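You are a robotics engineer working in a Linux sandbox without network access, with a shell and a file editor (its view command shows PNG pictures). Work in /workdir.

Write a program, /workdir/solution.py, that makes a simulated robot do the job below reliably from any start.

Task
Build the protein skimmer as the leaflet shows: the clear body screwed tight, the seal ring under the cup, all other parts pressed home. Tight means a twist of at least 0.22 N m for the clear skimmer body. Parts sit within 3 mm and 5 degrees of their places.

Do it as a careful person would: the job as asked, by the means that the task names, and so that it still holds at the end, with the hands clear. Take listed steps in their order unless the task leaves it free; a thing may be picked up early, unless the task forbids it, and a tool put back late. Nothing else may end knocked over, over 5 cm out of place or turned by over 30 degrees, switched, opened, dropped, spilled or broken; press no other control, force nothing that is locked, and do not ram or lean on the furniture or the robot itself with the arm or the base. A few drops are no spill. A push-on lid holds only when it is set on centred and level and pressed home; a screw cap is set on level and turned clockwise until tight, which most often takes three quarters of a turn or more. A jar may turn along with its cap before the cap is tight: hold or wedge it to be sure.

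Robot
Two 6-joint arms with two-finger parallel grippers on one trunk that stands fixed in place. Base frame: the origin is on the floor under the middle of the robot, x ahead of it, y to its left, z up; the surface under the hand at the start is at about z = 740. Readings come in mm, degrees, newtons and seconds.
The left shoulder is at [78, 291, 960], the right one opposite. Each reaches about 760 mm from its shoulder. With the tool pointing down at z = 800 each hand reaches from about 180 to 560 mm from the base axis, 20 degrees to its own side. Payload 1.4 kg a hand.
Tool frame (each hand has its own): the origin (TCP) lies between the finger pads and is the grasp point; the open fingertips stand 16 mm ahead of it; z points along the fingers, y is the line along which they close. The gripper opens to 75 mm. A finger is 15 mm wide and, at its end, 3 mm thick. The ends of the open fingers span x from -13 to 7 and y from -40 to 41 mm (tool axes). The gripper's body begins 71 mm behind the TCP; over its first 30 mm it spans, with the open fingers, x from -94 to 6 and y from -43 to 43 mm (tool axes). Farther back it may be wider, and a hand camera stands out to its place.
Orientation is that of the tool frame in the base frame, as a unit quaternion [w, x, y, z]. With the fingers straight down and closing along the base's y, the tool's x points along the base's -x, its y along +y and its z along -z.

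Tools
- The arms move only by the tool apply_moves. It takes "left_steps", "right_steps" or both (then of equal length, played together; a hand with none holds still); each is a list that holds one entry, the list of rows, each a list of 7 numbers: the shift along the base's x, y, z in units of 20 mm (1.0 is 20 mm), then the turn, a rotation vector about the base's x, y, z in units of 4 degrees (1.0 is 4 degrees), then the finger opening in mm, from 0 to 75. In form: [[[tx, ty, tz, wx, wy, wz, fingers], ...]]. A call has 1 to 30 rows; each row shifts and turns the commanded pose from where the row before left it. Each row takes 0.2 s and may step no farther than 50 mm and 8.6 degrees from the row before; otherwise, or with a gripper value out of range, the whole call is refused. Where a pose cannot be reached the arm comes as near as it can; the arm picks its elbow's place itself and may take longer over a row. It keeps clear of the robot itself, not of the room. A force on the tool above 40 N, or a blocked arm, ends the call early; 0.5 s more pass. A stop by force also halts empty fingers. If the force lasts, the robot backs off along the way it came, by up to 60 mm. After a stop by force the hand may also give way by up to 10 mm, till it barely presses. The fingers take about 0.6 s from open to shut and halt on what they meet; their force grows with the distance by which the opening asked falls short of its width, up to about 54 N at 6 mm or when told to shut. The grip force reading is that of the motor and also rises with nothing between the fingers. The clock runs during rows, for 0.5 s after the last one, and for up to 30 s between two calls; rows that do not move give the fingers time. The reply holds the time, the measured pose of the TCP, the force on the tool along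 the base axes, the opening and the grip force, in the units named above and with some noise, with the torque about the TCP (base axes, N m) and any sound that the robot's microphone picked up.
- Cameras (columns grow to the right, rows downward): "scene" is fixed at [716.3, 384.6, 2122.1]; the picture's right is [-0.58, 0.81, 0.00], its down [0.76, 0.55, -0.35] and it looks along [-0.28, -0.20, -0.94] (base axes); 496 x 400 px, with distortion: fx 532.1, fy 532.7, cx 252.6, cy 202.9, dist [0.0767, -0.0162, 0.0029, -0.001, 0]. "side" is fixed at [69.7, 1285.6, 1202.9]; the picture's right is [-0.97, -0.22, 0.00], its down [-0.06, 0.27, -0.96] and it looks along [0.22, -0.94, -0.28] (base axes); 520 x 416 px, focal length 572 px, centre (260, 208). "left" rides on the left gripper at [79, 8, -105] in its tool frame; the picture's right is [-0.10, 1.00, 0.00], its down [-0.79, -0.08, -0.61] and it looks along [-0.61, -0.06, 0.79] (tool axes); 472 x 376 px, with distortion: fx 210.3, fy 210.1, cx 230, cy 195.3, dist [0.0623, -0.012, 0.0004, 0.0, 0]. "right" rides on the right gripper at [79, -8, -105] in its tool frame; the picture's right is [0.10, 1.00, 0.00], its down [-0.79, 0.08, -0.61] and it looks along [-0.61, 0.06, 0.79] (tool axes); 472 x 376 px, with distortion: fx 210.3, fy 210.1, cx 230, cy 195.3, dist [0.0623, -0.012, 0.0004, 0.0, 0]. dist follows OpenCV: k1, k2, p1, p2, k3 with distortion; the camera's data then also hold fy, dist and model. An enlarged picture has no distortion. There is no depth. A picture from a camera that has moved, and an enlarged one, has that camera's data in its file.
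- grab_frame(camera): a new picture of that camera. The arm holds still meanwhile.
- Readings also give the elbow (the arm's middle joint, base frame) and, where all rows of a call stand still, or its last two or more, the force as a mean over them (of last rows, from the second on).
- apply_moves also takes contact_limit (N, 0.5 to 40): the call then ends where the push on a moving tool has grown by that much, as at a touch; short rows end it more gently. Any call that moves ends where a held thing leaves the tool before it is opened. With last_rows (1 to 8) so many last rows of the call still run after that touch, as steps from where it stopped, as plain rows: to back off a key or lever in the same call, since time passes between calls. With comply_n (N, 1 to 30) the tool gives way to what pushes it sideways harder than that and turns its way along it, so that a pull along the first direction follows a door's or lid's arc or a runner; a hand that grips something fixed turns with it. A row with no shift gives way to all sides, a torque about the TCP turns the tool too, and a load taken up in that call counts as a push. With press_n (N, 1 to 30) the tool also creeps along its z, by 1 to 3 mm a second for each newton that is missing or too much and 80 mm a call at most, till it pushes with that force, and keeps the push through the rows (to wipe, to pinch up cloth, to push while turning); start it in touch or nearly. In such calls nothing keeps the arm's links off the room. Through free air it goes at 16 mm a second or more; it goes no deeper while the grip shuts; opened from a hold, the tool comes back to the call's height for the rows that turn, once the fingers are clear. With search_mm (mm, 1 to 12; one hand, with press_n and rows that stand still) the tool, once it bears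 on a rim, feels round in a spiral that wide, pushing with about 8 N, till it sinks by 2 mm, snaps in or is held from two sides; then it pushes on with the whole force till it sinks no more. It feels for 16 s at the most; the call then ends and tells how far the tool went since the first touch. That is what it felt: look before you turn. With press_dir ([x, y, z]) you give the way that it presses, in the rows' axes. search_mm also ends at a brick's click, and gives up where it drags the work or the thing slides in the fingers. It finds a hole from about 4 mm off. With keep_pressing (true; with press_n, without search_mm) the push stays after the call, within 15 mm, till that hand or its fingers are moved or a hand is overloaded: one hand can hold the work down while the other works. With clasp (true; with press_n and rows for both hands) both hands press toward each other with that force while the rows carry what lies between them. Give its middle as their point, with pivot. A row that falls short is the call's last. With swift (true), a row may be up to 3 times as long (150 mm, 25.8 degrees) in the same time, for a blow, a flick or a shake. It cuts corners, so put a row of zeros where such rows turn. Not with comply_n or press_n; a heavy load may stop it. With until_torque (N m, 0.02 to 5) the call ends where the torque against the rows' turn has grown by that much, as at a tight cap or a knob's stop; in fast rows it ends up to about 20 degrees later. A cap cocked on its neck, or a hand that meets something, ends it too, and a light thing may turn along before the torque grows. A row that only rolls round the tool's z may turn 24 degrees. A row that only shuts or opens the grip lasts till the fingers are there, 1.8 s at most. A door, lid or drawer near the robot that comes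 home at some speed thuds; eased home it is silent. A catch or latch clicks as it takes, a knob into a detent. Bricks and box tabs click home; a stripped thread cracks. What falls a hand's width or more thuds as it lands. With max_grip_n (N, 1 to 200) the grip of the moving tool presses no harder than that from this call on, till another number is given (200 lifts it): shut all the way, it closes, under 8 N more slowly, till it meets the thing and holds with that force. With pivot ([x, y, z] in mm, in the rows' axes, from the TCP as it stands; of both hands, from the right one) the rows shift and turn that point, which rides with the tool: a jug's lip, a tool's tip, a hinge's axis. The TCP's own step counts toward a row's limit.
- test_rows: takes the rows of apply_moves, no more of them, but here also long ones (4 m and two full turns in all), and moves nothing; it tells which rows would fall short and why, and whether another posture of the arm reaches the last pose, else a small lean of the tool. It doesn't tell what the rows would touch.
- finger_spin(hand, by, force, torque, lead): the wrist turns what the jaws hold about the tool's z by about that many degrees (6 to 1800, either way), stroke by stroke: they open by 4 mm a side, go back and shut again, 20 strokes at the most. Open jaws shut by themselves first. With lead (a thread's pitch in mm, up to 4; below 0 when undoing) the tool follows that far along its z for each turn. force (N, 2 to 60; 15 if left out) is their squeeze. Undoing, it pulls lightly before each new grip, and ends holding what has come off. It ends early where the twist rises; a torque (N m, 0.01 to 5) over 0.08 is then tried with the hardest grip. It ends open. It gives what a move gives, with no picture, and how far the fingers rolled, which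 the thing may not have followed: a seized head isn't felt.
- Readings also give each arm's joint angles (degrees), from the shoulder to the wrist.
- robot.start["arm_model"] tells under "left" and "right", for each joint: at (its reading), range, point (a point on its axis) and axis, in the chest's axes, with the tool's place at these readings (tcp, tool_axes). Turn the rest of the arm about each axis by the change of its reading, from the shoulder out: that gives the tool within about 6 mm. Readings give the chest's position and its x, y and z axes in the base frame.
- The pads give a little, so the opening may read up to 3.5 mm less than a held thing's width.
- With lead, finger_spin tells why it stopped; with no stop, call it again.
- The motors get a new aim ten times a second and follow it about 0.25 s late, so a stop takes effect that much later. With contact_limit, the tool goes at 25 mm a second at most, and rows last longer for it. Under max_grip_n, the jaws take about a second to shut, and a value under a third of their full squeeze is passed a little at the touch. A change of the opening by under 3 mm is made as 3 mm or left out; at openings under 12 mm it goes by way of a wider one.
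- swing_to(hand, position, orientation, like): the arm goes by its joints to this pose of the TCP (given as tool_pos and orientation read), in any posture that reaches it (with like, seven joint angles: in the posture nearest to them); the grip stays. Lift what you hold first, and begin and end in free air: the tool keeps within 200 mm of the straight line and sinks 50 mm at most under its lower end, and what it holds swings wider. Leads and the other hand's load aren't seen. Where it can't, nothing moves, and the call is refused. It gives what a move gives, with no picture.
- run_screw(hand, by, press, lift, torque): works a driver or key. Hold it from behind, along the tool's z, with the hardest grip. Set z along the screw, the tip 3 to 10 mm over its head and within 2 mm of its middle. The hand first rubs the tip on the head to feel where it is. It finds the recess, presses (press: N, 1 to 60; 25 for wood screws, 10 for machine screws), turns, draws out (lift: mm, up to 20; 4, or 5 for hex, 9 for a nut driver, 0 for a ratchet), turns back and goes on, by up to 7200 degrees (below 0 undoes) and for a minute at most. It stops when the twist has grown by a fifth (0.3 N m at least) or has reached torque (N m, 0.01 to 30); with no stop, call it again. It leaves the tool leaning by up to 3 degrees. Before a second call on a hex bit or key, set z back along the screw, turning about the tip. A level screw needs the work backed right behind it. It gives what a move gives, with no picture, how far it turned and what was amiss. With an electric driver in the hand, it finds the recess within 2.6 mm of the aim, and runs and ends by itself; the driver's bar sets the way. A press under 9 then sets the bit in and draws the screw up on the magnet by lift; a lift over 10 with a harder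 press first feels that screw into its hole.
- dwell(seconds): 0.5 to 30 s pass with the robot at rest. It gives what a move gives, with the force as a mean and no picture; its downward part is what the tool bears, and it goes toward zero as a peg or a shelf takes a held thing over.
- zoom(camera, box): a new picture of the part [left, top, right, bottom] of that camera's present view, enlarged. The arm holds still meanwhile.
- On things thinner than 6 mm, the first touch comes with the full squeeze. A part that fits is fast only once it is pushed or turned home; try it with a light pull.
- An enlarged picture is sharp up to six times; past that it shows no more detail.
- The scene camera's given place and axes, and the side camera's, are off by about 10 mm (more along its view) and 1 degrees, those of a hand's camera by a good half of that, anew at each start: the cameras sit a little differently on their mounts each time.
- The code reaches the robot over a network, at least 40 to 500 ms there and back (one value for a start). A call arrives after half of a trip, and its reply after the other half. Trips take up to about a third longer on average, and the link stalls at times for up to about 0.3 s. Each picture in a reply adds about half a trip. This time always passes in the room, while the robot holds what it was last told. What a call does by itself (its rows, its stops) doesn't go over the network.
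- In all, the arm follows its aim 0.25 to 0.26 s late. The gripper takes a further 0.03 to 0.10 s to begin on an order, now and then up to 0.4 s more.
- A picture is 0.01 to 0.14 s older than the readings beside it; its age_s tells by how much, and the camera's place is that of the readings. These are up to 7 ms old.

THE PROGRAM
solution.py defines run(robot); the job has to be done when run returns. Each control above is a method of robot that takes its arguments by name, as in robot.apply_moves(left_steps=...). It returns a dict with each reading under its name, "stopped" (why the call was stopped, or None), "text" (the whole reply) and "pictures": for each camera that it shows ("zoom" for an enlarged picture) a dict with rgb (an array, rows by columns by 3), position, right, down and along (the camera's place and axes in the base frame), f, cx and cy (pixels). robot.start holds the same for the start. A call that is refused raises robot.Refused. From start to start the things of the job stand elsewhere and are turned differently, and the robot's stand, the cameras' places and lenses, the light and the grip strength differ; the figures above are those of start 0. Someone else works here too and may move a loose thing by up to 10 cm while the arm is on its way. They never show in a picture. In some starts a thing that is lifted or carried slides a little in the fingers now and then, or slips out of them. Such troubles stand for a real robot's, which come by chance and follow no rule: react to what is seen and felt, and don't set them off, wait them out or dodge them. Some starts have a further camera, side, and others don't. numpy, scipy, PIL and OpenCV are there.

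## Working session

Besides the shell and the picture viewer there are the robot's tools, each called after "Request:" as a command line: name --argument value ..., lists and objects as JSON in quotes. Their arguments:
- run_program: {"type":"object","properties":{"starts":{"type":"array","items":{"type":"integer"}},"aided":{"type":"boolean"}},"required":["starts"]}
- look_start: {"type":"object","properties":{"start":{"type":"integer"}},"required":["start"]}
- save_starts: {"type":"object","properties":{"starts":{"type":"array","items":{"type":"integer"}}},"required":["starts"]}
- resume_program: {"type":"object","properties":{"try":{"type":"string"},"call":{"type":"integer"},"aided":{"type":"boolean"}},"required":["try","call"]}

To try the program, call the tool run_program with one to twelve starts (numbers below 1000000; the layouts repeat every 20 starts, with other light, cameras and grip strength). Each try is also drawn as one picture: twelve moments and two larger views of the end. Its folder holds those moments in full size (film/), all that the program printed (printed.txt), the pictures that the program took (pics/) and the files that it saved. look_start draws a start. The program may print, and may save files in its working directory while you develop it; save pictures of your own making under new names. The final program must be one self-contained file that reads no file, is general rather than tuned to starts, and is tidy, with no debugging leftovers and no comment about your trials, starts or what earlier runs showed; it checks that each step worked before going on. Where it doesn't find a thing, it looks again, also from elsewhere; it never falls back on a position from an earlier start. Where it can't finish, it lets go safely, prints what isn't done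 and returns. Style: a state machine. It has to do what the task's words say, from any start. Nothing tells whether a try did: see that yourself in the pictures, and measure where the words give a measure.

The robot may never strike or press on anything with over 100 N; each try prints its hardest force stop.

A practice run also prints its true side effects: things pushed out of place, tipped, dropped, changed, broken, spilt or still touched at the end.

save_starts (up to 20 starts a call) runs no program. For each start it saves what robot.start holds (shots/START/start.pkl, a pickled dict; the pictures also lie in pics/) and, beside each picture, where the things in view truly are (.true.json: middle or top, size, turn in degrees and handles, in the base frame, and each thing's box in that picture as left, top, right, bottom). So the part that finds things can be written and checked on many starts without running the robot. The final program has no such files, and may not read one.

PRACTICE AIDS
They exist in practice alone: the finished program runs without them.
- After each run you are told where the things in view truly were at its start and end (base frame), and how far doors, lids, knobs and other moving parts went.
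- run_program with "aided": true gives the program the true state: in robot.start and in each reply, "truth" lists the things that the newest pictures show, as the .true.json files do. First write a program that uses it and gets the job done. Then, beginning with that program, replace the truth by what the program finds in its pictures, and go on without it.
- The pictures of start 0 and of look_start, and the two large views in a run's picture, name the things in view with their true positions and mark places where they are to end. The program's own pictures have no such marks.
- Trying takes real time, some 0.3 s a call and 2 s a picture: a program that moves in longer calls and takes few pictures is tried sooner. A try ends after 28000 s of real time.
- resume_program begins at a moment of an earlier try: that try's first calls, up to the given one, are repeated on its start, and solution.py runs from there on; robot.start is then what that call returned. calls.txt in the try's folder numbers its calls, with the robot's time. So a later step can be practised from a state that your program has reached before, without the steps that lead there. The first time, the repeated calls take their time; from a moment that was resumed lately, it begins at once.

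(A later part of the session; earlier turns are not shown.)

```bash
cd /workdir && cat src/h_eyes.py src/g_arm.py
```

```text
# ------------------------------------------------------------------ looking

SEEN, MISSING, HIDDEN = "seen", "missing", "hidden"
CONVINCING = 0.6  # the share of its outline that a thing must show to count as found
FINEST = 0.2  # mm to a pixel; the shapes are not known any better


class Camera(Frame):
    def __init__(self, robot, belief, name, arm=None):
        self.robot, self.name, self.arm = robot, name, arm
        self.whole = View(robot.start["pictures"][name])
        self.bend = (robot.start["pictures"][name].get("dist", [0.0]))[0]
        T = arm.T @ inv(reported_pose(robot.start, name)) @ self.whole.T if arm else self.whole.T
        super().__init__(belief, T, arm and arm.linkage)
        self.loosen((4, 4, 8) if arm else (10, 10, 18), (0.6 if arm else 1.0) * DEG, T[:3, :3])

    def lens(self, T=None):
        """The whole view, for reckoning, from where the camera is or would be."""
        self.whole.T = self.T if T is None else T
        return self.whole

    def picture(self, pixels=None, least=1 / 6):
        """The whole picture, or the enlarged part of it that holds some pixels."""
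        if pixels is None:
            return self.robot.grab_frame(camera=self.name)["pictures"][self.name]
        whole = self.whole
        out = (pixels - whole.centre) / whole.f
        pixels = whole.centre + whole.f * out * (1 + self.bend * np.minimum((out ** 2).sum(1, keepdims=True), 2))
        low, high = pixels.min(0).clip(0, whole.size), pixels.max(0).clip(0, whole.size)
        size = whole.size * np.clip(((high - low) / whole.size).max(), least, 1)
        corner = ((low + high - size) / 2).clip(0, whole.size - size)
        return self.robot.zoom(camera=self.name, box=np.r_[corner, corner + size].round().astype(int).tolist())[
            "pictures"]["zoom"]

    def view(self, points=None, margin=0.0):
        """A new view: the whole one, or one of some points with a margin in mm around them."""
        if points is None:
            view = View(self.picture(), self.whole.table)
        else:
            around = self.T[:3, :2] @ np.array([(1, 1, -1, -1), (1, -1, 1, -1)]) * margin
            pixels = self.lens().project(points[:, None] + around.T).reshape(-1, 2)
            least = max(1 / 6, FINEST * self.whole.f / norm(points.mean(0) - self.T[:3, 3]))
            view = View(self.picture(pixels, least), self.whole.table)
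        view.T = self.T
        return view


class Eyes:
    """Fits the things that are expected to the pictures, and hands the results to the filter."""

    def __init__(self, robot, belief, parts, arms):
        self.belief, self.parts, self.arms = belief, parts, arms
        self.demand = CONVINCING
        self.cameras = {name: Camera(robot, belief, name, arms.get(name)) for name in robot.start["pictures"]}

    def scenery(self, eye, without=()):
        """All that may hide something from an eye."""
        things = [part for part in self.parts.values() if part.known] + [TRUNK]
        for arm in self.arms.values():
            centres, radii = arm.balls(arm.q, laden=False)
            outer = (radii > 12.6) & (norm(centres - eye) > radii + 45)
            things += [arm.fingers, Thing([Balls(centres[outer], radii[outer])], np.eye(4))]
        return [thing for thing in things if thing not in without]

    def sight(self, view, camera, part, group=None, least=0.0):
        """Looks for a part where it should be in a view; or for a group of parts that shares its error."""
        view.T = camera.T
        others = self.scenery(view.origin, group or [part])
        thing = Thing(part.shape, part.T) if group is None else merged(group)
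        outline = Outline(view, thing, [thing] + others)
        if len(outline) < 14:
            return HIDDEN
        pivot = outline.points().mean(0)
        H, S = part.doubt(camera, pivot)
        pixel = norm(pivot - view.origin) / view.f
        across = 0.12 + 0.25 * pixel + (3.0 if group else 0.0)
        along = across + 0.004 * norm(pivot - view.origin)
        noise = spreads((across, across, along), 0.3 * DEG, turn_onto(EZ, unit(pivot - view.origin)))
        S = S + noise @ noise.T
        best = None
        for fit in attempts(view, thing, others, outline, np.linalg.cholesky(S), pivot):
            if best is None or fit.support - fit.surprise / 200 > best.support - best.surprise / 200:
                best = fit
            if best.support > 0.7 and best.surprise < 20:
                break
        vague = np.trace(S[:3, :3]) > 8.0 ** 2  # the wider the search, the better a chance likeness
        if best.support < max(least, 0.42 if vague else 0.33) or best.surprise > 40:
            return MISSING if len(outline) > 30 else HIDDEN
        self.belief.learn(H, S, best.twist, best.covariance)
        return SEEN

    def look(self, name, parts, points=None, margin=15.0):
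        """Takes a picture of some points, or else of some parts, and looks for the parts in it in turn."""
        camera = self.cameras[name]
        if points is None:
            points = np.vstack([at(part.T, part.corners()) for part in parts])
        view = camera.view(points, margin)
        return {part.name: self.sight(view, camera, part) for part in parts}

    def examine(self, name, part, credit=0.0):
        """Like a look at one part, but harder to satisfy, unless other signs speak for it."""
        camera = self.cameras[name]
        return self.sight(camera.view(at(part.T, part.corners()), 15.0), camera, part, least=self.demand - credit)

    def glance(self, name, lost=False):
        """Looks for everything in a whole picture; first for all of it together if the camera's pose is `lost`."""
        camera = self.cameras[name]
        view = camera.view()
        parts = [part for part in self.parts.values() if part.known and part.name != "leaflet"]
        loose = [part for part in parts if not part.parent]
        if lost and not (loose and self.sight(view, camera, loose[0], loose) == SEEN):
            return {}
        parts.sort(key=lambda part: norm(part.middle - view.origin) / np.ptp(part.corners(), axis=0).max())
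        return {part.name: self.sight(view, camera, part) for part in parts}

    def likeliest(self, name, part, poses):
        """Which of some poses of a part suits a camera's picture best; the first has the benefit of the doubt."""
        view = self.cameras[name].view(at(np.array(poses), part.corners()).reshape(-1, 3), 8.0)
        others = self.scenery(view.origin, [part])
        supports = np.array([Fit(view, Thing(part.shape, T), others, spreads(1.5, 3 * DEG), T[:3, 3],
                                 reaches=(12, 6, 3)).support for T in poses])
        supports[0] += 0.15
        return poses[supports.argmax()]

    def overview(self, name):
        """A view of the whole work area by a fixed camera, stitched from enlarged pictures."""
        camera = self.cameras[name]
        lens = camera.lens()
        area = np.stack(np.meshgrid(np.arange(150.0, 900, 40), np.arange(-740.0, 750, 40), [TABLE]), -1).reshape(-1, 3)
        pixels = lens.project(area)
        pixels = pixels[lens.shows(pixels)]
        across = math.ceil(norm(lens.origin - vec(450, 0, TABLE)) / lens.f / 1.2)
        size = lens.size / across
        tiles = [camera.picture(np.array([cell * size - 4, (cell + 1) * size + 4]))
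                 for cell in np.unique(pixels // size, axis=0)]
        view = View(stitched(camera.picture(), tiles))
        view.T = camera.T
        return view

    def finds_on(self, name, part, parent, place):
        """Whether a camera sees a part at a place on another."""
        if parent.known:
            part.put(parent.T @ pose(place), parent)
            part.loosen((2, 2, 1), 2 * DEG)
            part.found = True
            if self.examine(name, part) == SEEN:
                return True
            part.forget()
        return False

    def finds_on_table(self, name, part, search):
        """Searches a camera's view for a part that rests on the table, and makes sure by a closer look."""
        camera = self.cameras[name]
        search.view.T = camera.T
        for score, T in search.find(part.name, self.scenery(camera.T[:3, 3]), part.odds())[:3]:
            part.stand(T, 60, 20 * DEG)
            part.pin(part.T, part.middle, (2, 2, 25), 2 * DEG, camera.T[:3, :3], camera)
            if self.examine(name, part, score - 0.3) == SEEN:
                return True
            part.forget()
        return False


def merged(things):
    """Several things as one."""
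    shape = []
    for thing in things:
        for solid in map(copy.copy, thing.shape):
            solid.place = thing.T @ solid.place
            shape.append(solid)
    return Thing(shape, np.eye(4))
# ------------------------------------------------------------------ moving an arm


class Trouble(Exception):
    """A step did not go as it should."""


def reported_pose(reply, side):
    return pose(reply[side + "_tool_pos"], Rotation.from_quat(np.roll(reply[side + "_orientation"], -1)).as_matrix())


class Friction:
    """Learns how far each joint stays behind its command: a bias, and a band on either side of it."""
    SCATTER = vec(0.07, 0.12, 0.15, 0.13, 0.1, 0.12) * DEG

    def __init__(self):
        self.values = np.c_[np.zeros(6), vec(0.2, 0.45, 0.65, 0.5, 0.3, 0.3) * DEG]
        self.P = np.tile(np.diag([0.6, 0.2]) ** 2, (6, 1, 1)) * DEG ** 2

    def lag(self, sense):
        return self.values[:, 0] + sense * self.values[:, 1]

    def forget(self, change):
        """Bias and band change with the posture."""
        self.P += np.diag([0.3, 0.1]) ** 2 * DEG ** 2 * min(1.0, np.abs(change).max())

    def learn(self, sense, shortfall):
        H = np.c_[np.ones(6), sense]
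        self.P[:, 0, 0] += (0.4 * self.SCATTER) ** 2
        PH = np.einsum("jab,jb->ja", self.P, H)
        K = PH / ((PH * H).sum(1) + self.SCATTER ** 2)[:, None]
        self.values += K * shortfall[:, None]
        self.values[:, 1] = np.maximum(self.values[:, 1], 0.1 * DEG)
        self.P -= K[:, :, None] * PH[:, None]


class Arm:
    """One arm. It is steered joint by joint, so that friction and softness can be allowed for."""
    STIFFNESS = vec(80, 80, 80, 16, 10, 10) * 1000  # N mm for a radian
    LINK_BALLS = 11  # the last of its spheres, which fill the links

    def __init__(self, robot, belief, side):
        self.robot, self.side = robot, side
        self.sign = 1 if side == "left" else -1
        self.command = reported_pose(robot.start, side)
        self.command_known = False
        self.linkage = Linkage(belief, side, joints(side, self.command))
        self.fingers = Part(belief, "fingers")
        self.fingers.put(self.T, self.linkage)
        self.friction, self.sense = Friction(), np.zeros(6)
        self.opening, self.held, self.held_width = 75.0, None, 0.0
        self.heard = ""
        self.read(robot.start)

    @property
    def T(self):
        return self.linkage.T

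    @property
    def q(self):
        return self.linkage.q

    @property
    def weight(self):
        return WEIGHTS.get(self.held.name, 0.0) if self.held else 0.0

    @property
    def overhang(self):
        """How far the fingertips, with a little to spare, stand out below the held part."""
        return max(0.0, 1 - at(inv(self.held.local), FINGER_END)[:, 2].min())

    def read(self, reply):
        q = joints(self.side, reported_pose(reply, self.side))
        self.friction.forget(q - self.q)
        self.linkage.advance(q)
        self.width = reply[self.side + "_width"]
        self.torque = np.array(reply[self.side + "_ft_torque"])
        self.fingers.shape = finger_shape(self.width)

    def balls(self, q, opening=None, laden=True):
        """Spheres that fill the arm, and what it holds, at some joint readings: centres and radii."""
        T, points, axes = self.linkage.chain(q)
        hand = hand_balls(round(self.width if opening is None else opening))
        if self.held and laden:
            load = skin(self.held.name)
            hand = np.vstack([hand, np.c_[at(self.held.local, load[:, :3]), load[:, 3]]])
        shoulder, elbow, knuckle, wrist = (points[..., k, :] for k in (1, 2, 3, 4))
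        motor = wrist + 0.2 * (knuckle - wrist)
        links = [(shoulder + s * (elbow - shoulder), 50) for s in (0.4, 0.7, 1.0)]
        links += [(elbow + s * (knuckle - elbow), 58 - 18 * s) for s in (0.2, 0.4, 0.6, 0.8, 1.0)]
        links += [(wrist, 38), (motor + 50 * axes[..., 4, :], 35), (motor + 78 * axes[..., 4, :], 35)]
        centres = np.concatenate([at(T, hand[:, :3]), np.stack([centre for centre, _ in links], -2)], -2)
        return centres, np.r_[hand[:, 3], [radius for _, radius in links]]

    def bulk(self, q=None):
        """The arm as a thing in the way."""
        return Thing([Balls(*self.balls(self.q if q is None else q))], np.eye(4))

    def send(self, commands, stride=45.0, **options):
        """Plays commanded joint angles as rows, each at most `stride` long."""
        poses, last = [], joints(self.side, self.command)
        for q in np.clip(commands, JOINT_LOW + 0.4 * DEG, JOINT_HIGH - 0.4 * DEG):
            for n in itertools.count(1):
                steps = forward(self.side, np.linspace(last, q, n + 1))
                distance, angle = gap(steps[:-1], steps[1:])
                if distance.max() < stride and angle.max() < min(8.0, 2 + stride / 5) * DEG:
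                    break
            poses += list(steps[1:])
            last = q
        for first in range(0, len(poses), 30):
            rows = []
            for T in poses[first:first + 30]:
                twist = twist_between(self.command, T, self.command[:3, 3])
                rows.append([*(twist[:3] / 20).tolist(), *(twist[3:] / (4 * DEG)).tolist(), self.opening])
                self.command = T
            self.follow_up(self.robot.apply_moves(**{self.side + "_steps": [rows]}, **options), options)

    def follow_up(self, reply, options):
        """Takes in the reply to a move, and raises Trouble where it ended in a way that was not asked for."""
        self.read(reply)
        self.heard += reply.get("heard", "")
        short = "out of reach" in reply["text"]
        if reply["stopped"] or short or "press_n" in options:
            self.command, self.command_known = forward(self.side, self.lead(self.q, 0)), False
        if self.held and self.width < self.held_width - 0.4 * min(self.held_width, 12):
            self.lose()
        stopped = reply["stopped"] or ""
        harmless = "search_mm" in options or "left the tool" in stopped and not self.held
        if short or stopped and not harmless:
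            raise Trouble(f"the {self.side} arm was stopped: {stopped or 'out of reach'}")

    def lose(self):
        part, self.held = self.held, None
        part.forget()
        part.rest = None
        raise Trouble(f"the {part.name} has slipped out of the fingers")

    def pin_command(self):
        """Makes the commanded pose known again, by commanding it outright; if that is refused, it can wait."""
        if not self.command_known:
            quaternion = np.roll(Rotation.from_matrix(self.command[:3, :3]).as_quat(), 1)
            with contextlib.suppress(self.robot.Refused):
                self.follow_up(self.robot.swing_to(
                    hand=self.side, position=self.command[:3, 3].tolist(), orientation=quaternion.tolist()), {})
                self.command_known = True

    def travel(self, route):
        """Goes through free air by way of some joint readings, with a short halt at each."""
        self.send([self.lead(q, 0) for q in route for _ in range(2)][:-1], 32.0 if self.held else 45.0)
        self.sense = np.zeros(6)
        self.pin_command()

    def grip(self, opening):
        self.opening = float(opening)
        self.send([joints(self.side, self.command)] * 2)
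        self.pin_command()

    def yield_to(self, q, force, point):
        """How far the commands must lie beyond the joints for the tool to press on a point with a force."""
        _, points, axes = self.linkage.chain(q)
        return cross(axes, point - points) @ force / self.STIFFNESS

    def lead(self, q, sense):
        """The command that brings the joints to q, against their friction and the weight of what is held."""
        command = q + self.friction.lag(sense)
        if self.weight:
            centre = at(self.linkage.chain(q)[0] @ self.held.local, middle(self.held.name))
            command += self.yield_to(q, self.weight * EZ, centre)
        return command

    def trace(self, poses, force=np.zeros(3), point=np.zeros(3)):
        """Takes the tool through true poses, one a row, pressing on a point with a force."""
        commands, last = [], self.q
        for q, force in zip(self.linkage.solve(np.array(poses)), np.broadcast_to(force, (len(poses), 3))):
            moves = np.abs(q - last) > 0.12 * DEG
            self.sense, last = np.where(moves, np.sign(q - last), self.sense), np.where(moves, q, last)
            commands.append(self.lead(q, self.sense) + self.yield_to(q, force, point))
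        self.send(commands)

    def glide(self, goal, step):
        """Takes the tool straight to a true pose."""
        distance, angle = gap(self.T, goal)
        n = max(1, math.ceil(distance / step), math.ceil(angle / (step / 3 * DEG)))
        self.trace([blend(self.T, goal, k / n) for k in range(1, n + 1)])

    def miss(self, goal, point, onward):
        """How far the tool is off a pose at a point: across a direction, with its turn added, and along it."""
        twist = twist_between(self.T, goal, point)
        return vec(norm(cross(twist[:3], onward)) + 0.4 * norm(twist[3:]) / DEG, abs(twist[:3] @ onward))

    def settle(self, goal, point, onward, tolerance, tries=3):
        """Eases the tool into a pose, with each joint at the edge of its friction, ready to go onward."""
        q = self.linkage.solve(goal)
        run_up = q - self.linkage.solve(shifted(goal, -4 * onward))
        self.sense = np.where(run_up < 0, -1.0, 1.0)
        run_up = self.sense * np.maximum(np.abs(run_up), 0.3 * DEG)
        unspoilt = copy.deepcopy(self.friction)
        for _ in range(tries):
            back, ahead = self.lead(q - run_up, -self.sense), self.lead(q, self.sense)
            self.send([back + s * (ahead - back) for s in (0, 0, 0.3, 0.55, 0.72, 0.85, 0.94, 1)])
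            self.friction.learn(self.sense, q - self.q)
            if (self.miss(goal, point, onward) < tolerance).all():
                return
        if tries > 2 and self.miss(goal, point, onward).max() > 4.5:  # it is held up by more than friction
            self.friction = unspoilt
```

```bash
cd /workdir && cat src/f_belief.py src/c_shapes.py; cat src/z_dev.py; cat dev.sh build.sh tr.sh
```

```text
# ------------------------------------------------------------------ what is believed about poses


class Belief:
    """A Kalman filter over small corrections to everything that is not known exactly."""

    def __init__(self):
        self.P = np.zeros((0, 0))
        self.members = []

    def enlist(self, member, count):
        self.P = np.pad(self.P, (0, count))
        self.members.append(member)
        return slice(len(self.P) - count, len(self.P))

    def learn(self, H, S, mean, covariance):
        """Takes in that H times the corrections, expected to vary by S, has this mean and covariance."""
        K = np.linalg.solve(S, H @ self.P).T
        self.P -= K @ (S - covariance) @ K.T
        self.P = (self.P + self.P.T) / 2
        for member in self.members:
            member.correct(K[member.slots] @ mean)

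    def measure(self, H, values, noise):
        self.learn(H, H @ self.P @ H.T + np.diag(np.square(noise)), values, 0.0)

    def restate(self, slots, rows):
        """Replaces some corrections by linear combinations of all."""
        A = np.eye(len(self.P))
        A[slots] = rows
        self.P = A @ self.P @ A.T


class Frame:
    """A pose that is known only roughly. It rides on its parent, if it has one."""

    def __init__(self, belief, T, parent=None):
        self.belief = belief
        self.slots = belief.enlist(self, 6)
        self.put(T, parent)

    @property
    def T(self):
        return self.parent.T @ self.local if self.parent else self.local

    def put(self, T, parent=None):
        """Sets the pose anew, as exact in the parent's frame."""
        self.parent, self.local = parent, inv(parent.T) @ T if parent else T
        self.belief.P[self.slots] = self.belief.P[:, self.slots] = 0

    def correct(self, step):
        self.local = self.local @ pose(step[:3], rot(step[3:]))

    def own_slope(self, pivot):
        T = self.T
        return moved_pivot(T[:3, 3], pivot) @ np.kron(np.eye(2), T[:3, :3])

    def slope(self, pivot):
        """The twist of this frame about a pivot for each of the filter's corrections."""
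        J = self.parent.slope(pivot) if self.parent else np.zeros((6, len(self.belief.P)))
        J[:, self.slots] += self.own_slope(pivot)
        return J

    def loosen(self, shift, turn, axes=np.eye(3), pivot=None):
        """Allows for an unseen move."""
        B = np.linalg.solve(self.own_slope(self.T[:3, 3] if pivot is None else pivot), spreads(shift, turn, axes))
        self.belief.P[self.slots, self.slots] += B @ B.T

    def hand_over(self, parent):
        """From now on it rides on another parent, or on none."""
        T = self.T
        J = self.slope(T[:3, 3]) - (parent.slope(T[:3, 3]) if parent else 0)
        self.belief.restate(self.slots, np.linalg.solve(self.own_slope(T[:3, 3]), J))
        self.parent, self.local = parent, inv(parent.T) @ T if parent else T

    def doubt(self, other, pivot):
        """The slope and the covariance of this frame's twist against another frame."""
        H = self.slope(pivot) - (other.slope(pivot) if other else 0)
        return H, H @ self.belief.P @ H.T

    def pin(self, T, pivot, shift, turn, axes=np.eye(3), other=None):
        """Takes in that this frame is at T, within these spreads along and about some axes."""
        A = np.kron(np.eye(2), axes.T)
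        self.belief.measure(A @ self.doubt(other, pivot)[0], A @ twist_between(self.T, T, pivot),
                            np.diag(spreads(shift, turn)))


class Part(Frame, Thing):
    """A thing of the job, or one that stands in the way."""

    def __init__(self, belief, name):
        Frame.__init__(self, belief, np.eye(4))
        self.name, self.shape = name, SHAPES.get(name)
        self.found = False
        self.rest = RESTS.get(name, (0,))[0]  # the slant at which it last stood or lay; None after a fall

    @property
    def known(self):
        return self.found and (not isinstance(self.parent, Part) or self.parent.known)

    def forget(self):
        self.put(self.T)
        self.found = False

    @property
    def middle(self):
        return at(self.T, middle(self.name))

    @property
    def slant(self):
        return angle_between(self.axis, EZ) / DEG

    def odds(self):
        """How likely each way to rest is."""
        expected, other = (RESTS[self.name][0], 0.8) if self.rest is None else (self.rest, 0.5)
        return {slant: 1.0 if slant == expected else other for slant in RESTS[self.name]}

    def nearest_rest(self):
        return min(RESTS[self.name], key=lambda slant: abs(slant - self.slant))

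    def rest_pose(self):
        """The pose in which it would come to rest on the table from where it is."""
        model = resting(self.name, self.nearest_rest(), azimuth(self.axis), self.middle[:2])
        T = turned(self.T, turn_onto(self.axis, model[:3, 2]), self.middle)
        return shifted(T, at(model, middle(self.name)) - self.middle)

    def stand(self, T, shift, turn):
        """It has been found resting on the table at about T."""
        self.put(T)
        self.put(self.rest_pose())
        self.found = True
        self.jostle(shift, turn)

    def jostle(self, shift, turn):
        """Allows for an unseen move along the table."""
        spins = self.name not in ROUND or abs(self.axis[2]) < 0.99
        self.loosen((shift, shift, 0.1), (0.1 * DEG, 0.1 * DEG, turn if spins else 0.1 * DEG), pivot=self.middle)


class Linkage:
    """Where an arm truly is at given joint readings. Its errors: the joints' zeros, the place and tilt of
    its root, the sag of four joints under the hand's weight, and a rest that wanders as the arm moves."""
    ZEROS, SHIFT, TILT, SAG, WANDER = slice(0, 6), slice(6, 9), slice(9, 12), slice(12, 16), slice(16, 22)
    WANDER_SPREAD = np.r_[[2.0] * 3, [0.4 * DEG] * 3]
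    HAND_MIDDLE = vec(-40, 0, -100)

    def __init__(self, belief, side, q):
        self.belief, self.side = belief, side
        self.slots = belief.enlist(self, 22)
        self.errors = np.zeros(22)
        self.errors[self.SAG] = vec(2, 2, 9, 12) * DEG
        usual = joints(side, tool_pose(SHOULDER[side] + vec(340, 0, -80), 0.0, 0.0))
        self.usual_levers = 0.0
        self.usual_levers = self.levers(usual)
        B = np.diag(np.r_[vec(1.5, 2.5, 2.5, 5, 4, 4) * DEG, [7] * 3, [DEG] * 3, vec(4, 4, 5, 6) * DEG,
                          self.WANDER_SPREAD])
        B[self.SHIFT, self.ZEROS] = -jacobian(side, usual)[:3] @ B[self.ZEROS, self.ZEROS]
        belief.P[self.slots, self.slots] = B @ B.T
        self.q, self.T = q, self.chain(q)[0]

    def levers(self, q):
        T, points, axes = chain(self.side, q)
        arms = at(T, self.HAND_MIDDLE)[..., None, :] - points[..., 1:5, :]
        return cross(axes[..., 1:5, :], arms)[..., 2] / -1000 - self.usual_levers

    def joint_errors(self, q):
        errors = self.errors[self.ZEROS] + 0 * q
        errors[..., 1:5] += self.errors[self.SAG] * self.levers(q)
        return errors

    def root(self):
        return twisted(np.eye(4), np.r_[self.errors[self.SHIFT], self.errors[self.TILT]], SHOULDER[self.side])

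    def chain(self, q):
        """The tool's true pose, a point on each joint's axis, and these axes."""
        T, points, axes = chain(self.side, q + self.joint_errors(q))
        root, wander = self.root(), self.errors[self.WANDER]
        T = root @ T
        T = pose(T[..., :3, 3] + wander[:3], rot(wander[3:]) @ T[..., :3, :3])
        return T, at(root, points), axes @ root[:3, :3].T

    def solve(self, T):
        """The joint readings at which the tool truly is at T."""
        wander = self.errors[self.WANDER]
        true = joints(self.side, inv(self.root()) @ pose(T[..., :3, 3] - wander[:3], rot(-wander[3:]) @ T[..., :3, :3]))
        q = true - self.errors[self.ZEROS]
        for _ in range(2):
            q = true - self.joint_errors(q)
        return q

    def advance(self, q):
        """Takes in new joint readings."""
        before, self.q, self.T = self.T, q, self.chain(q)[0]
        distance, angle = gap(before, self.T)
        kept = math.exp(-distance / 400 - angle / (70 * DEG))
        wander = np.arange(len(self.belief.P))[self.slots][self.WANDER]
        self.belief.P[wander] *= kept
        self.belief.P[:, wander] *= kept
        self.belief.P[wander, wander] += (1 - kept ** 2) * self.WANDER_SPREAD ** 2
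        self.errors[self.WANDER] *= kept
        self.T = self.chain(q)[0]

    def correct(self, step):
        self.errors += step
        self.T = self.chain(self.q)[0]

    def slope(self, pivot):
        T, points, axes = self.chain(self.q)
        by_joint = np.vstack([cross(axes, pivot - points).T, axes.T])
        J = np.zeros((6, len(self.belief.P)))
        J[:, self.slots] = np.hstack([by_joint, moved_pivot(SHOULDER[self.side], pivot),
                                      by_joint[:, 1:5] * self.levers(self.q), moved_pivot(T[:3, 3], pivot)])
        return J
# ------------------------------------------------------------------ the parts
# Each round part has its origin in the middle of the end that goes down, and z along its axis.

PUMP_X, DRAIN_X = -66.1, 68.1
IN_HOLDER = {"ring": (-30, 0, 19), "tube": (52, 0, 10)}

SHAPES = {
    "base": [
        box(WHITE, (-92, -49.8, 0), (92, 49.8, 12.2), 2.2),
        Lathe(WHITE, [(0, 12.2), (39, 12.2), (39, 33.4), (33.5, 33.4), (33.5, 43.8), (32.2, 45.1), (30.2, 45.1),
                      (30.2, 33.7), (9.8, 33.7), (9.8, 48), (5, 48), (5, 60.8), (3.6, 62.2), (0, 62.2)]),
        Lathe(WHITE, [(0, 12.2), (14, 12.2), (14, 44.1), (11.7, 44.1), (10.4, 42.7), (10.4, 28), (0, 28)],
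              pose((DRAIN_X, 0, 0))),
        Lathe(WHITE, [(0, 34), (10, 34), (10, 55), (0, 55)], pose((0, 0, 23)) @ spin(1, 90 * DEG), fitted=False),
        box(BLACK, (-90, -24.9, 12), (-42.2, 24.9, 50.1), 4.4),
        Lathe(GREY, [(0, 50.2), (9, 50.2), (9, 66), (5.45, 66), (4.25, 64.7), (4.25, 51), (0, 51)],
              pose((PUMP_X, 0, 0)))],
    "holder": [
        box(WOOD, (-75, -38, 0), (75, 38, 10)),
        box(WOOD, (-63, 9, 10), (3, 14.5, 19), fitted=False),
        box(WOOD, (-63, -14.5, 10), (3, -9, 19), fitted=False),
        Lathe(WOOD, [(5.3, 10), (11.7, 10), (11.7, 28), (5.3, 28)], pose(IN_HOLDER["tube"] * LEVEL))],
    "leaflet": [
        Block(WHITE, [(x, y, z) for x in (-210, 210) for y, z in ((-96.3, 0), (-96.3, 2), (52, 266), (54, 265))]),
        box(WHITE, (-210, -94, 0), (210, 97.5, 2))],
    "plate": [Lathe(RED, [(5.3, 0), (27, 0), (28, 1.2), (28, 4), (9, 4), (9, 20), (5.3, 20)])],
    "body": [
        Lathe(WHITE, [(34.3, 0), (39, 0), (39, 12.7), (34.3, 12.7)]),
        Lathe(WHITE, [(19, 112), (24.5, 112), (24.5, 117), (19, 117)]),
        Lathe(CLEAR, [(0, 12.7), (37.3, 12.7), (37.3, 42), (19.1, 100), (18.3, 112), (18.3, 135), (0, 135)])],
    "ring": [Lathe(BLACK, [(22 + 2.1 * math.sin(a), 2 - 2.1 * math.cos(a))
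                           for a in np.arange(22.5, 360, 45) * DEG])],
    "cup": [
        Lathe(RED, [(18.6, 0), (24.1, 0), (24.1, 14.5), (18.6, 14.5)]),
        Lathe(MILKY, [(0, 14.5), (29.5, 14.5), (29.5, 61.6), (26.45, 61.6), (26.45, 17.5), (0, 17.5)])],
    "lid": [Lathe(RED, [(0, 0), (25.6, 0), (25.6, 6.6), (29.5, 6.6), (29.5, 9.3), (6.5, 9.3), (6.5, 26), (0, 26)])],
    "pipe": [
        Lathe(GREY, [(7.5, 0), (10, 0), (10, 115), (7.5, 115)]),
        Lathe(BLACK, [(0, 0), (7.5, 0), (7.5, 115), (0, 115)], fitted=False)],
    "knob": [Lathe(RED, [(10.3, 0.6), (14, 0.6), (14, 25.3), (12.5, 26.8), (0, 26.8), (0, 16), (10.3, 16)])],
    "tube": [Lathe(BLUE, [(2, 0), (3.9, 0), (3.9, 100), (2, 100)])],
    "muffler": [
        Lathe(WHITE, [(4.3, 14), (4.3, 1.2), (5.5, 0), (11.5, 0), (13, 1.5), (13, 38.1), (0, 38.1), (0, 14)]),
        Lathe(BLACK, [(0, 38.1), (13, 38.1), (13, 40.6), (11.6, 42), (0, 42)])],
}

# The slants of the axis, in degrees from upright, at which a thing can rest on the table; the usual one first.
RESTS = {"base": (0,), "holder": (0,), "leaflet": (0,), "plate": (0, 140, 180), "body": (99.7, 0), "ring": (0,),
         "cup": (0, 95, 180), "lid": (0, 144, 180), "pipe": (0, 90), "knob": (0, 90, 180), "tube": (90,),
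         "muffler": (90, 0, 180)}
WEIGHTS = {"base": 6.5, "body": 1.7}  # N; the other parts hardly weigh an arm down
ROUND = [name for name, shape in SHAPES.items() if all(isinstance(solid, Lathe) for solid in shape)]


def profile(name):
    return np.vstack([solid.a for solid in SHAPES[name]])


def middle(name):
    return EZ * (profile(name)[:, 1].max() / 2 if name in ROUND else 20.0)


def resting(name, slant, yaw=0.0, spot=(0.0, 0.0)):
    """The pose of a thing that rests on the table with its middle over a spot."""
    T = spin(2, yaw) @ spin(1, slant * DEG)
    lowest = (profile(name) @ vec(-abs(T[2, 0]), T[2, 2])).min() if slant else 0.0
    return shifted(T, vec(*spot, TABLE - lowest) - at(T, middle(name)) * LEVEL)


FINGER_END = [(-5, 0, 18.5), (7, 0, 18.5)]  # its corners in the tool's frame, as they touch things


def finger_shape(opening):
    shape = [box(FINGER, (-94, -48, -101), (6, 48, -66), fitted=False)]
    for sign in (1, -1):
        tip, knee, root, rail = ([(x, sign * (opening / 2 + y), z) for x in xs for y in ys] for z, xs, ys in (
            (16, (-5.2, 6.7), (-0.4, 2.3)), (-9, (-26.5, 6.3), (0.05, 7)),
            (-50, (-66.5, 6.5), (3.5, 23.8)), (-68, (-100, 6.5), (3.5, 24.5))))
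        shape += [Block(FINGER, tip + knee, rounded=True), Block(FINGER, knee + root, rounded=True),
                  Block(FINGER, root + rail, fitted=False)]
    return shape


@functools.cache
def hand_balls(opening):
    """Spheres (x, y, z, radius) in the tool's frame that fill the fingers, the gripper and the camera."""
    balls = [(x, y, -83, 17) for x in (-88, -62, -36, -10) for y in (-30, 0, 30)]
    balls += [(-44, 0, z, 32) for z in (-115, -145, -175, -190)]
    balls += [(x, 0, -127, 13) for x in (0, 22, 44, 66)] + [(88, 0, -122, 27)]
    for z, flare, thick in ((17.1, -6, 2.8), (13, -8, 3.2), (8, -12, 4), (0, -19, 5.3), (-9, -26.5, 7), (-19, -36, 11),
                            (-32, -49, 16.5), (-47, -64, 23), (-62, -92, 25)):
        r = thick / 2
        across = np.linspace(flare + r, 6.6 - r, 2 + int((6.6 - flare - thick) / max(7.0, thick)))
        balls += [(x, sign * (opening / 2 + r), z, r) for x in across for sign in (1, -1)]
    return np.array(balls + [(-102, sign * (opening / 2 + 14), -63, 6.5) for sign in (1, -1)])


@functools.cache
def skin(name, spacing=11):
    """Small spheres strewn over a part's hull; its corners have the first claim, and then its edges."""
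    points = Thing(SHAPES[name], None).corners()
    shares = sorted(((a, b, 10 - a - b) for a in range(11) for b in range(11 - a)), key=np.count_nonzero)
    strewn = np.einsum("sk,tkx->stx", shares, points[ConvexHull(points).simplices]).reshape(-1, 3) / 10
    strewn = strewn[np.unique(np.round(strewn / spacing), axis=0, return_index=True)[1]]
    return np.c_[strewn, np.full(len(strewn), 2.0)]


TRUNK = Thing([box(BLACK, (-80, -445, 800), (165, 445, 866), fitted=False),
               box(BLACK, (-80, -50, 866), (30, 50, 1300), fitted=False)], np.eye(4))
# ---- development wrapper (not in the final program)
import pickle, time, io, os, traceback
np.set_printoptions(precision=2, suppress=True, linewidth=200, legacy="1.25")
RESUME = None
STOP_AT = None
#OPTIONS
LOG = {"calls": [], "sights": [], "states": []}
COUNT = [0]
TRUTH = {}
NAMES={'skimmer base':'base','black seal ring':'ring','red bubble plate':'plate','clear skimmer body':'body','collection cup':'cup','red cup lid':'lid','grey drain pipe':'pipe','red level knob':'knob','blue air tube':'tube','white air muffler':'muffler','skimmer parts holder':'holder'}
_print = print
def print(*a, **k):
    def f(x):
        if isinstance(x, (float, np.floating)): return "%.2f" % x
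        if isinstance(x, tuple): return "(" + ", ".join(str(f(y)) for y in x) + ")"
        return x
    with open("trace.txt", "a") as out: _print("[%d]" % COUNT[0], *map(f, a), file=out)
    if a and isinstance(a[0], str) and (":" in a[0] or a[0].startswith("The")): _print("[%d]" % COUNT[0], *map(f, a))

class Recorder:
    def __init__(self, robot):
        self._robot, self.start, self.Refused = robot, robot.start, robot.Refused
    def __getattr__(self, name):
        if name.startswith("_"): raise AttributeError(name)
        def call(**kw):
            reply = getattr(self._robot, name)(**kw)
            COUNT[0] += 1
            slim = {k: v for k, v in reply.items() if k != "pictures"}
            slim["pictures"] = {c: {k: v for k, v in p.items() if k != "rgb"} for c, p in reply.get("pictures", {}).items()}
            LOG["calls"].append((COUNT[0], name, kw, slim))
            for t in reply.get("truth") or []:
                if t["name"] in NAMES: TRUTH[NAMES[t["name"]]] = t
            if name not in ("zoom", "grab_frame"):
                side = kw.get("hand") or ("left" if "left_steps" in kw else "right")
                rows = kw.get(side + "_steps", [[]])[0]
                extra = {k: v for k, v in reply.items() if "sound" in k or "heard" in k}
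                print("   ~", name[:5], side[0], len(rows), "t%.0f" % reply["time_s"], np.array(reply[side + "_tool_pos"]), "F", np.array(reply[side + "_ft_force"]),
                      "M", np.array(reply[side + "_ft_torque"]), "w", reply[side + "_width"], reply[side + "_grasp_force"], (reply["stopped"] or "")[:70], extra or "", [l for l in reply["text"].split("\n") if "out of reach" in l or "felt" in l] or "")
            return reply
        return call

class _P(pickle.Pickler):
    def persistent_id(self, o):
        if isinstance(o, type) and globals().get(o.__name__) is o and o.__module__ == Assembly.__module__: return ("class", o.__name__)
        if isinstance(o, Recorder): return ("robot", 0)
        if isinstance(o, np.ndarray) and o.ndim == 3 and o.size > 100000: return ("none", 0)
        if isinstance(o, list):
            for n, s in SHAPES.items():
                if o is s: return ("shape", n)
def _load(data, robot):
    class U(pickle.Unpickler):
        def persistent_load(self, i):
            return {"class": lambda: globals()[i[1]], "robot": lambda: robot, "none": lambda: None, "shape": lambda: SHAPES[i[1]]}[i[0]]()
    return U(io.BytesIO(data)).load()

_fits = []
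_Fit_init = Fit.__init__
def _fit(self, *a, **k):
    _Fit_init(self, *a, **k); _fits.append(self); self.count = _count[0]
_count = [0]
_support = Outline.support
def _counted(self):
    _count[0] = len(self); return _support(self)
Outline.support = _counted
Fit.__init__ = _fit
_sight = Eyes.sight
def _logged_sight(self, view, camera, part, *a, **k):
    del _fits[:]
    C, T0 = camera.T.copy(), part.T.copy()
    world = [(p.name, p.T.copy(), 0) for p in self.parts.values() if p.known and p is not part] + [("fingers", m.fingers.T.copy(), m.width) for m in self.arms.values() if m.fingers is not part]
    result = _sight(self, view, camera, part, *a, **k)
    best = max(_fits, key=lambda f: f.support - f.surprise / 200) if _fits else None
    group = bool(a and a[0] or k.get("group"))
    if best is not None:
        LOG["sights"].append(dict(call=COUNT[0], world=world, cam=camera.name, part=part.name, group=group, result=result, C=C, T0=T0, T=best.T, width=self.arms[camera.name].width if camera.name in self.arms else 0,
                                  support=best.support, surprise=best.surprise, count=best.count))
        _seen.append("%s%s%s %.2f/%.0f/%d/%.1f" % ("*" if group else "", part.name, "" if result == SEEN else "!" + result, best.support, best.surprise, best.count, norm(best.twist[:3])))
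    else: _seen.append(part.name + "-")
    return result
_seen = []
Eyes.sight = _logged_sight
def _wrap_look(name):
    inner = getattr(Eyes, name)
    def outer(self, cam, *a, **k):
        del _seen[:]
        r = inner(self, cam, *a, **k)
        print("   o", name, cam, "; ".join(_seen))
        return r
    setattr(Eyes, name, outer)
for _n in ("look", "glance", "examine"): _wrap_look(_n)

JOB = [None]
_follow = Arm.follow_up
def _follow_up(self, reply, options):
    try: return _follow(self, reply, options)
    finally:
        job = JOB[0]
        if job and job.part and job.part.name in SEATS and self is job.arm and job.misfit()[0] < 8 and job.misfit()[1] < 30: print("        misfit", job.misfit())
Arm.follow_up = _follow_up
class _Stop(BaseException): pass
def _wrap_state(name):
    inner = getattr(Assembly, name)
    @functools.wraps(inner)
    def outer(self, *a):
        JOB[0] = self
        buf = io.BytesIO(); _P(buf).dump(self)
        part = self.part.name if self.part else ""
        LOG["states"].append((COUNT[0], name, part, buf.getvalue()))
        if TRUTH and part in TRUTH and name not in ("reach", "close_in"):
            t, b = TRUTH[part], TRUTH.get("base", {})
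            print("   truth", t["centre"], t["tilt"], t["yaw"], t["foot_top_z"], "base", b.get("centre"), b.get("yaw"), b.get("tilt"))
        print("==", name, part, self.arm.side if self.arm else "", "wall %.0f cpu %.0f" % (time.time() - T0[0], time.process_time()), self.misfit() if part in SEATS else "")
        if STOP_AT and STOP_AT(self, name, part): raise _Stop
        try: return inner(self, *a)
        except Exception as e:
            if not isinstance(e, Trouble): _print(traceback.format_exc())
            raise
    setattr(Assembly, name, outer)
for _n in "survey calibrate choose reach close_in grasp set_down line_up press screw set_on regrip tamp slip_on release recover get_clear finish give_up put_by explore feel".split():
    if hasattr(Assembly, _n): _wrap_state(_n)
T0 = [time.time()]

def run(robot):
    robot = Recorder(robot)
    try:
        if RESUME:
            def off(r):
                log = pickle.load(open("/workdir/runs/%s/log.pkl" % r[0], "rb"))
                last = [c[3] for c in log["calls"] if c[0] <= r[1] and "time_s" in c[3]][-1]
                return abs(last["time_s"] - robot.start.get("time_s", 0))
            chosen = min(RESUME, key=off) if isinstance(RESUME, list) else RESUME
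            log = pickle.load(open("/workdir/runs/%s/log.pkl" % chosen[0], "rb"))
            call, state, _, data = [s for s in log["states"] if s[0] == chosen[1] and (len(chosen) < 3 or s[1] == chosen[2])][0]
            COUNT[0] = call
            job = _load(data, robot)
            def once():
                del job.survey
                return getattr(job, state)
            job.survey = once
            job.run()
        else:
            Assembly(robot).run()
    except _Stop:
        pass
    except Exception:
        _print(traceback.format_exc())
    finally:
        pickle.dump(LOG, open("log.pkl", "wb"))
        _print("wall %.0f cpu %.0f calls %d" % (time.time() - T0[0], time.process_time(), COUNT[0]))
#!/bin/bash
# usage: dev.sh 'python option lines' -> solution.py with the development wrapper
cd /workdir; python3 - "$1" <<'P'
import sys
open('tmp/z.py','w').write(open('src/z_dev.py').read().replace('#OPTIONS',sys.argv[1]))
P
./build.sh src/[a-y]_*.py tmp/z.py
#!/bin/bash
# usage: build.sh file... -> solution.py
cd /workdir; for f in "$@"; do cat $f; echo; echo; done | sed -e :a -e '/^\n*$/{$d;N;ba' -e '}' > solution.py; python3 -c "import ast;ast.parse(open('/workdir/solution.py').read())"
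#!/bin/bash
# tr.sh run from to [grep -v pattern]
awk -v a=$2 -v b=$3 '{n=substr($1,2)+0} n>=a&&n<=b' runs/$1/trace.txt | grep -v -E "${4:-zzzz}" | sed -E 's/ +/ /g; s/\[ /[/g; s/ \]/]/g; s/ wall [0-9]+ cpu [0-9]+//; s/ ~ apply//; s/ o look/ o/; s/ o glance/ g/; s/ o examine/ x/; s/\.00\b//g; s/ t[0-9]+ / /; s/[a-z]+-(; |$)//g; s/\.([],]| )/\1/g; s/\.0([],])/\1/g' | awk '/^\[[0-9]+\] misfit/{printf " m%s", substr($0,index($0,"misfit")+6); next} {printf "%s%s", (NR>1?"\n":""), substr($0,1,200)} END{print ""}'
```

```bash
cd /workdir && cat tmp/rs.py; python3 tmp/rs.py | tail -55; cat tmp/sub.py tmp/job.py
```

```text
exec(open('/workdir/tmp/job.py').read())
for d in sorted(glob.glob('/workdir/runs/03[6-9]_*')):
    run=os.path.basename(d); log=pickle.load(open(d+'/log.pkl','rb'))
    st=[s for s in log['states'] if s[1]=='release' and s[2]=='ring']
    if not st: continue
    c=st[0][0]
    try: job=load_job(run,c,'release')
    except Exception as e: print(run,'load',e); continue
    def tr(c,name):
        out=None
        for n,_,_,r in log['calls']:
            if n>c: break
            for t in r.get('truth') or []:
                if name in t['name']: out=t
        return out
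    r0,r1,r2,b=tr(c,'seal ring'),tr(c+1,'seal ring'),tr(c+4,'seal ring'),tr(c,'body')
    arm=job.arm; ring=job.part
    g=unit((arm.T[:3,3]-ring.origin)*LEVEL); h=cross(EZ,g)
    e=ring.origin-job.seat(140)[:3,3]
    d2=np.array(r2['centre'])-b['centre']
    print(run,arm.side[0],'est toGrip %.1f lat %.1f z %.1f tilt %.1f/%.1f'%(e@g,e@h,job.misfit()[1]-18,ring.axis@g/DEG,ring.axis@h/DEG),'lean %.0f'%(angle_between(arm.T[:3,2],-EZ)/DEG),'true z',r0['centre'][2]-911,'tilt',r0['tilt'],'->',r2['tilt'], ('off %.1f %.1f'%(d2@g,d2@h)) if r2['tilt']>5 else '')
036_start20 r est toGrip -0.2 lat -0.3 z 3.9 tilt -0.0/0.3 lean 1 true z 4.0 tilt 0 -> 0 
036_start21 r est toGrip -0.0 lat 0.0 z 7.9 tilt -0.4/0.1 lean 10 true z 8.0 tilt 0 -> 0 
036_start22 r est toGrip -0.2 lat 0.0 z 2.2 tilt 0.0/0.1 lean 0 true z 2.0 tilt 0 -> 0 
036_start24 r est toGrip 0.0 lat -0.6 z 5.1 tilt -0.0/0.2 lean 10 true z 5.0 tilt 0 -> 0 
036_start25 r est toGrip 0.2 lat -0.9 z 3.5 tilt 0.3/-0.2 lean 10 true z 3.0 tilt 0 -> 14 off 1.0 0.1
036_start26 r est toGrip 0.0 lat 0.1 z 6.4 tilt 0.0/0.1 lean 19 true z 6.0 tilt 0 -> 0 
036_start29 r est toGrip 0.4 lat -0.3 z 3.6 tilt -0.3/0.1 lean 0 true z 4.0 tilt 0 -> 0 
036_start30 r est toGrip 0.5 lat -0.2 z 4.5 tilt 0.1/0.1 lean 1 true z 5.0 tilt 0 -> 11 off 0.0 0.0
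036_start31 r est toGrip 0.0 lat 0.5 z 3.2 tilt -0.1/0.2 lean 10 true z 3.0 tilt 1 -> 0 
037_start23 r est toGrip 0.0 lat 0.1 z 6.8 tilt -0.1/-0.1 lean 19 true z 7.0 tilt 0 -> 17 off -0.2 1.0
037_start26 r est toGrip 0.3 lat 0.0 z 9.3 tilt -0.1/0.2 lean 19 true z 9.0 tilt 0 -> 0 
037_start27 r est toGrip -0.1 lat -0.2 z 3.1 tilt 0.0/0.1 lean 1 true z 3.0 tilt 1 -> 0 
037_start28 r est toGrip 0.4 lat -0.1 z 4.8 tilt -0.2/-0.0 lean 10 true z 5.0 tilt 1 -> 0 
037_start32 l est toGrip 0.1 lat 0.3 z 7.4 tilt -0.1/-0.2 lean 10 true z 7.0 tilt 1 -> 0 
037_start33 r est toGrip -0.1 lat -0.4 z 7.1 tilt 0.2/0.3 lean 10 true z 7.0 tilt 1 -> 0 
037_start34 r est toGrip 0.1 lat -0.6 z 4.7 tilt 0.4/0.1 lean 1 true z 5.0 tilt 1 -> 0 
037_start35 r est toGrip -0.2 lat -0.2 z 7.3 tilt -0.3/-0.2 lean 20 true z 7.0 tilt 0 -> 0 
037_start36 r est toGrip -0.1 lat 0.0 z 5.6 tilt -0.2/0.5 lean 9 true z 5.0 tilt 0 -> 0 
037_start37 r est toGrip -0.3 lat 0.3 z 6.6 tilt -0.0/0.0 lean 19 true z 7.0 tilt 0 -> 0 
037_start38 r est toGrip -0.1 lat -0.0 z 9.0 tilt -0.2/0.0 lean 29 true z 9.0 tilt 0 -> 0 
037_start39 r est toGrip 0.3 lat -0.3 z 9.7 tilt -0.2/-0.3 lean 39 true z 10.0 tilt 0 -> 0 
038_start36 r est toGrip 0.5 lat 0.1 z 4.6 tilt 0.0/0.5 lean 10 true z 4.0 tilt 1 -> 0 
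038_start40 r est toGrip -0.1 lat -0.4 z 3.5 tilt -0.1/-0.0 lean 1 true z 4.0 tilt 0 -> 0 
038_start41 r est toGrip -0.3 lat 0.3 z 7.2 tilt -0.5/0.4 lean 10 true z 7.0 tilt 1 -> 0 
038_start42 r est toGrip -0.0 lat -0.6 z 6.6 tilt 0.2/0.1 lean 1 true z 7.0 tilt 0 -> 0 
038_start43 r est toGrip -0.1 lat -0.5 z 3.7 tilt -0.0/0.1 lean 19 true z 3.0 tilt 1 -> 0 
038_start44 r est toGrip 0.6 lat -0.2 z 5.3 tilt -0.1/0.4 lean 10 true z 5.0 tilt 1 -> 0 
038_start45 l est toGrip -0.2 lat 0.4 z 2.5 tilt -0.2/-0.0 lean 0 true z 3.0 tilt 0 -> 0 
038_start46 r est toGrip 0.1 lat 0.1 z 4.2 tilt 0.3/0.1 lean 18 true z 4.0 tilt 0 -> 0 
038_start47 r est toGrip -0.0 lat 0.6 z 3.6 tilt 0.0/0.0 lean 1 true z 4.0 tilt 0 -> 12 off 0.0 0.0
038_start48 r est toGrip 0.4 lat -0.2 z 8.0 tilt -0.1/0.4 lean 10 true z 8.0 tilt 1 -> 0 
038_start49 r est toGrip -0.5 lat -0.2 z 7.5 tilt 0.4/-0.0 lean 1 true z 7.0 tilt 1 -> 0 
038_start50 r est toGrip -0.1 lat 0.5 z 5.2 tilt -0.3/0.2 lean 0 true z 5.0 tilt 0 -> 0 
039_start40 r est toGrip -0.5 lat 0.1 z 7.2 tilt 0.2/-0.1 lean 1 true z 7.0 tilt 0 -> 0 
039_start51 r est toGrip -0.4 lat -0.4 z 3.1 tilt -0.1/0.5 lean 11 true z 3.0 tilt 1 -> 0 
039_start52 l est toGrip 0.4 lat 0.3 z 4.0 tilt 0.1/-0.3 lean 9 true z 4.0 tilt 0 -> 0 
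039_start53 r est toGrip 0.1 lat 0.0 z 5.2 tilt 0.3/0.1 lean 1 true z 5.0 tilt 0 -> 0 
039_start54 r est toGrip -0.3 lat 0.0 z 4.7 tilt 0.4/-0.1 lean 1 true z 5.0 tilt 1 -> 0 
039_start55 r est toGrip 0.1 lat -0.1 z 12.7 tilt 0.0/-0.1 lean 19 true z 13.0 tilt 0 -> 0 
039_start56 r est toGrip -0.1 lat 0.2 z 5.4 tilt 0.1/0.9 lean 10 true z 5.0 tilt 1 -> 0 
039_start57 r est toGrip -1.0 lat 0.0 z 6.3 tilt 0.0/0.6 lean 20 true z 6.0 tilt 1 -> 19 off -1.3 0.5
039_start58 r est toGrip -0.2 lat -0.5 z 8.1 tilt 0.2/0.2 lean 29 true z 8.0 tilt 0 -> 0 
039_start59 r est toGrip -0.2 lat -0.5 z 9.9 tilt 0.0/-0.3 lean 39 true z 10.0 tilt 0 -> 0 
039_start60 r est toGrip 0.5 lat -0.2 z 3.9 tilt 0.2/0.2 lean 0 true z 4.0 tilt 1 -> 0 
039_start61 r est toGrip 0.0 lat 0.3 z 2.8 tilt -0.3/-0.0 lean 10 true z 3.0 tilt 0 -> 0 
def sub(f,a,b,n=1):
    f='/workdir/src/'+f if '/' not in f else f
    s=open(f).read(); assert s.count(a)>=1,(f,a); open(f,'w').write(s.replace(a,b) if n==0 else s.replace(a,b,n))
def between(f,a,b,new):
    f='/workdir/src/'+f
    s=open(f).read(); i=s.index(a); j=s.index(b,i+1) if b else len(s); open(f,'w').write(s[:i]+new+s[j:])
exec(open('/workdir/exp/dev.py').read())
import io
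np.set_printoptions(precision=2, suppress=True, linewidth=200, legacy="1.25")
def load_job(run, call, state=None):
    log = run_log(run)
    c, st, part, data = [s for s in log["states"] if s[0] == call and (state is None or s[1] == state)][0]
    class U(pickle.Unpickler):
        def persistent_load(self, i):
            return {"class": lambda: globals()[i[1]], "robot": lambda: None, "none": lambda: None, "shape": lambda: SHAPES[i[1]]}[i[0]]()
    return U(io.BytesIO(data)).load()
```

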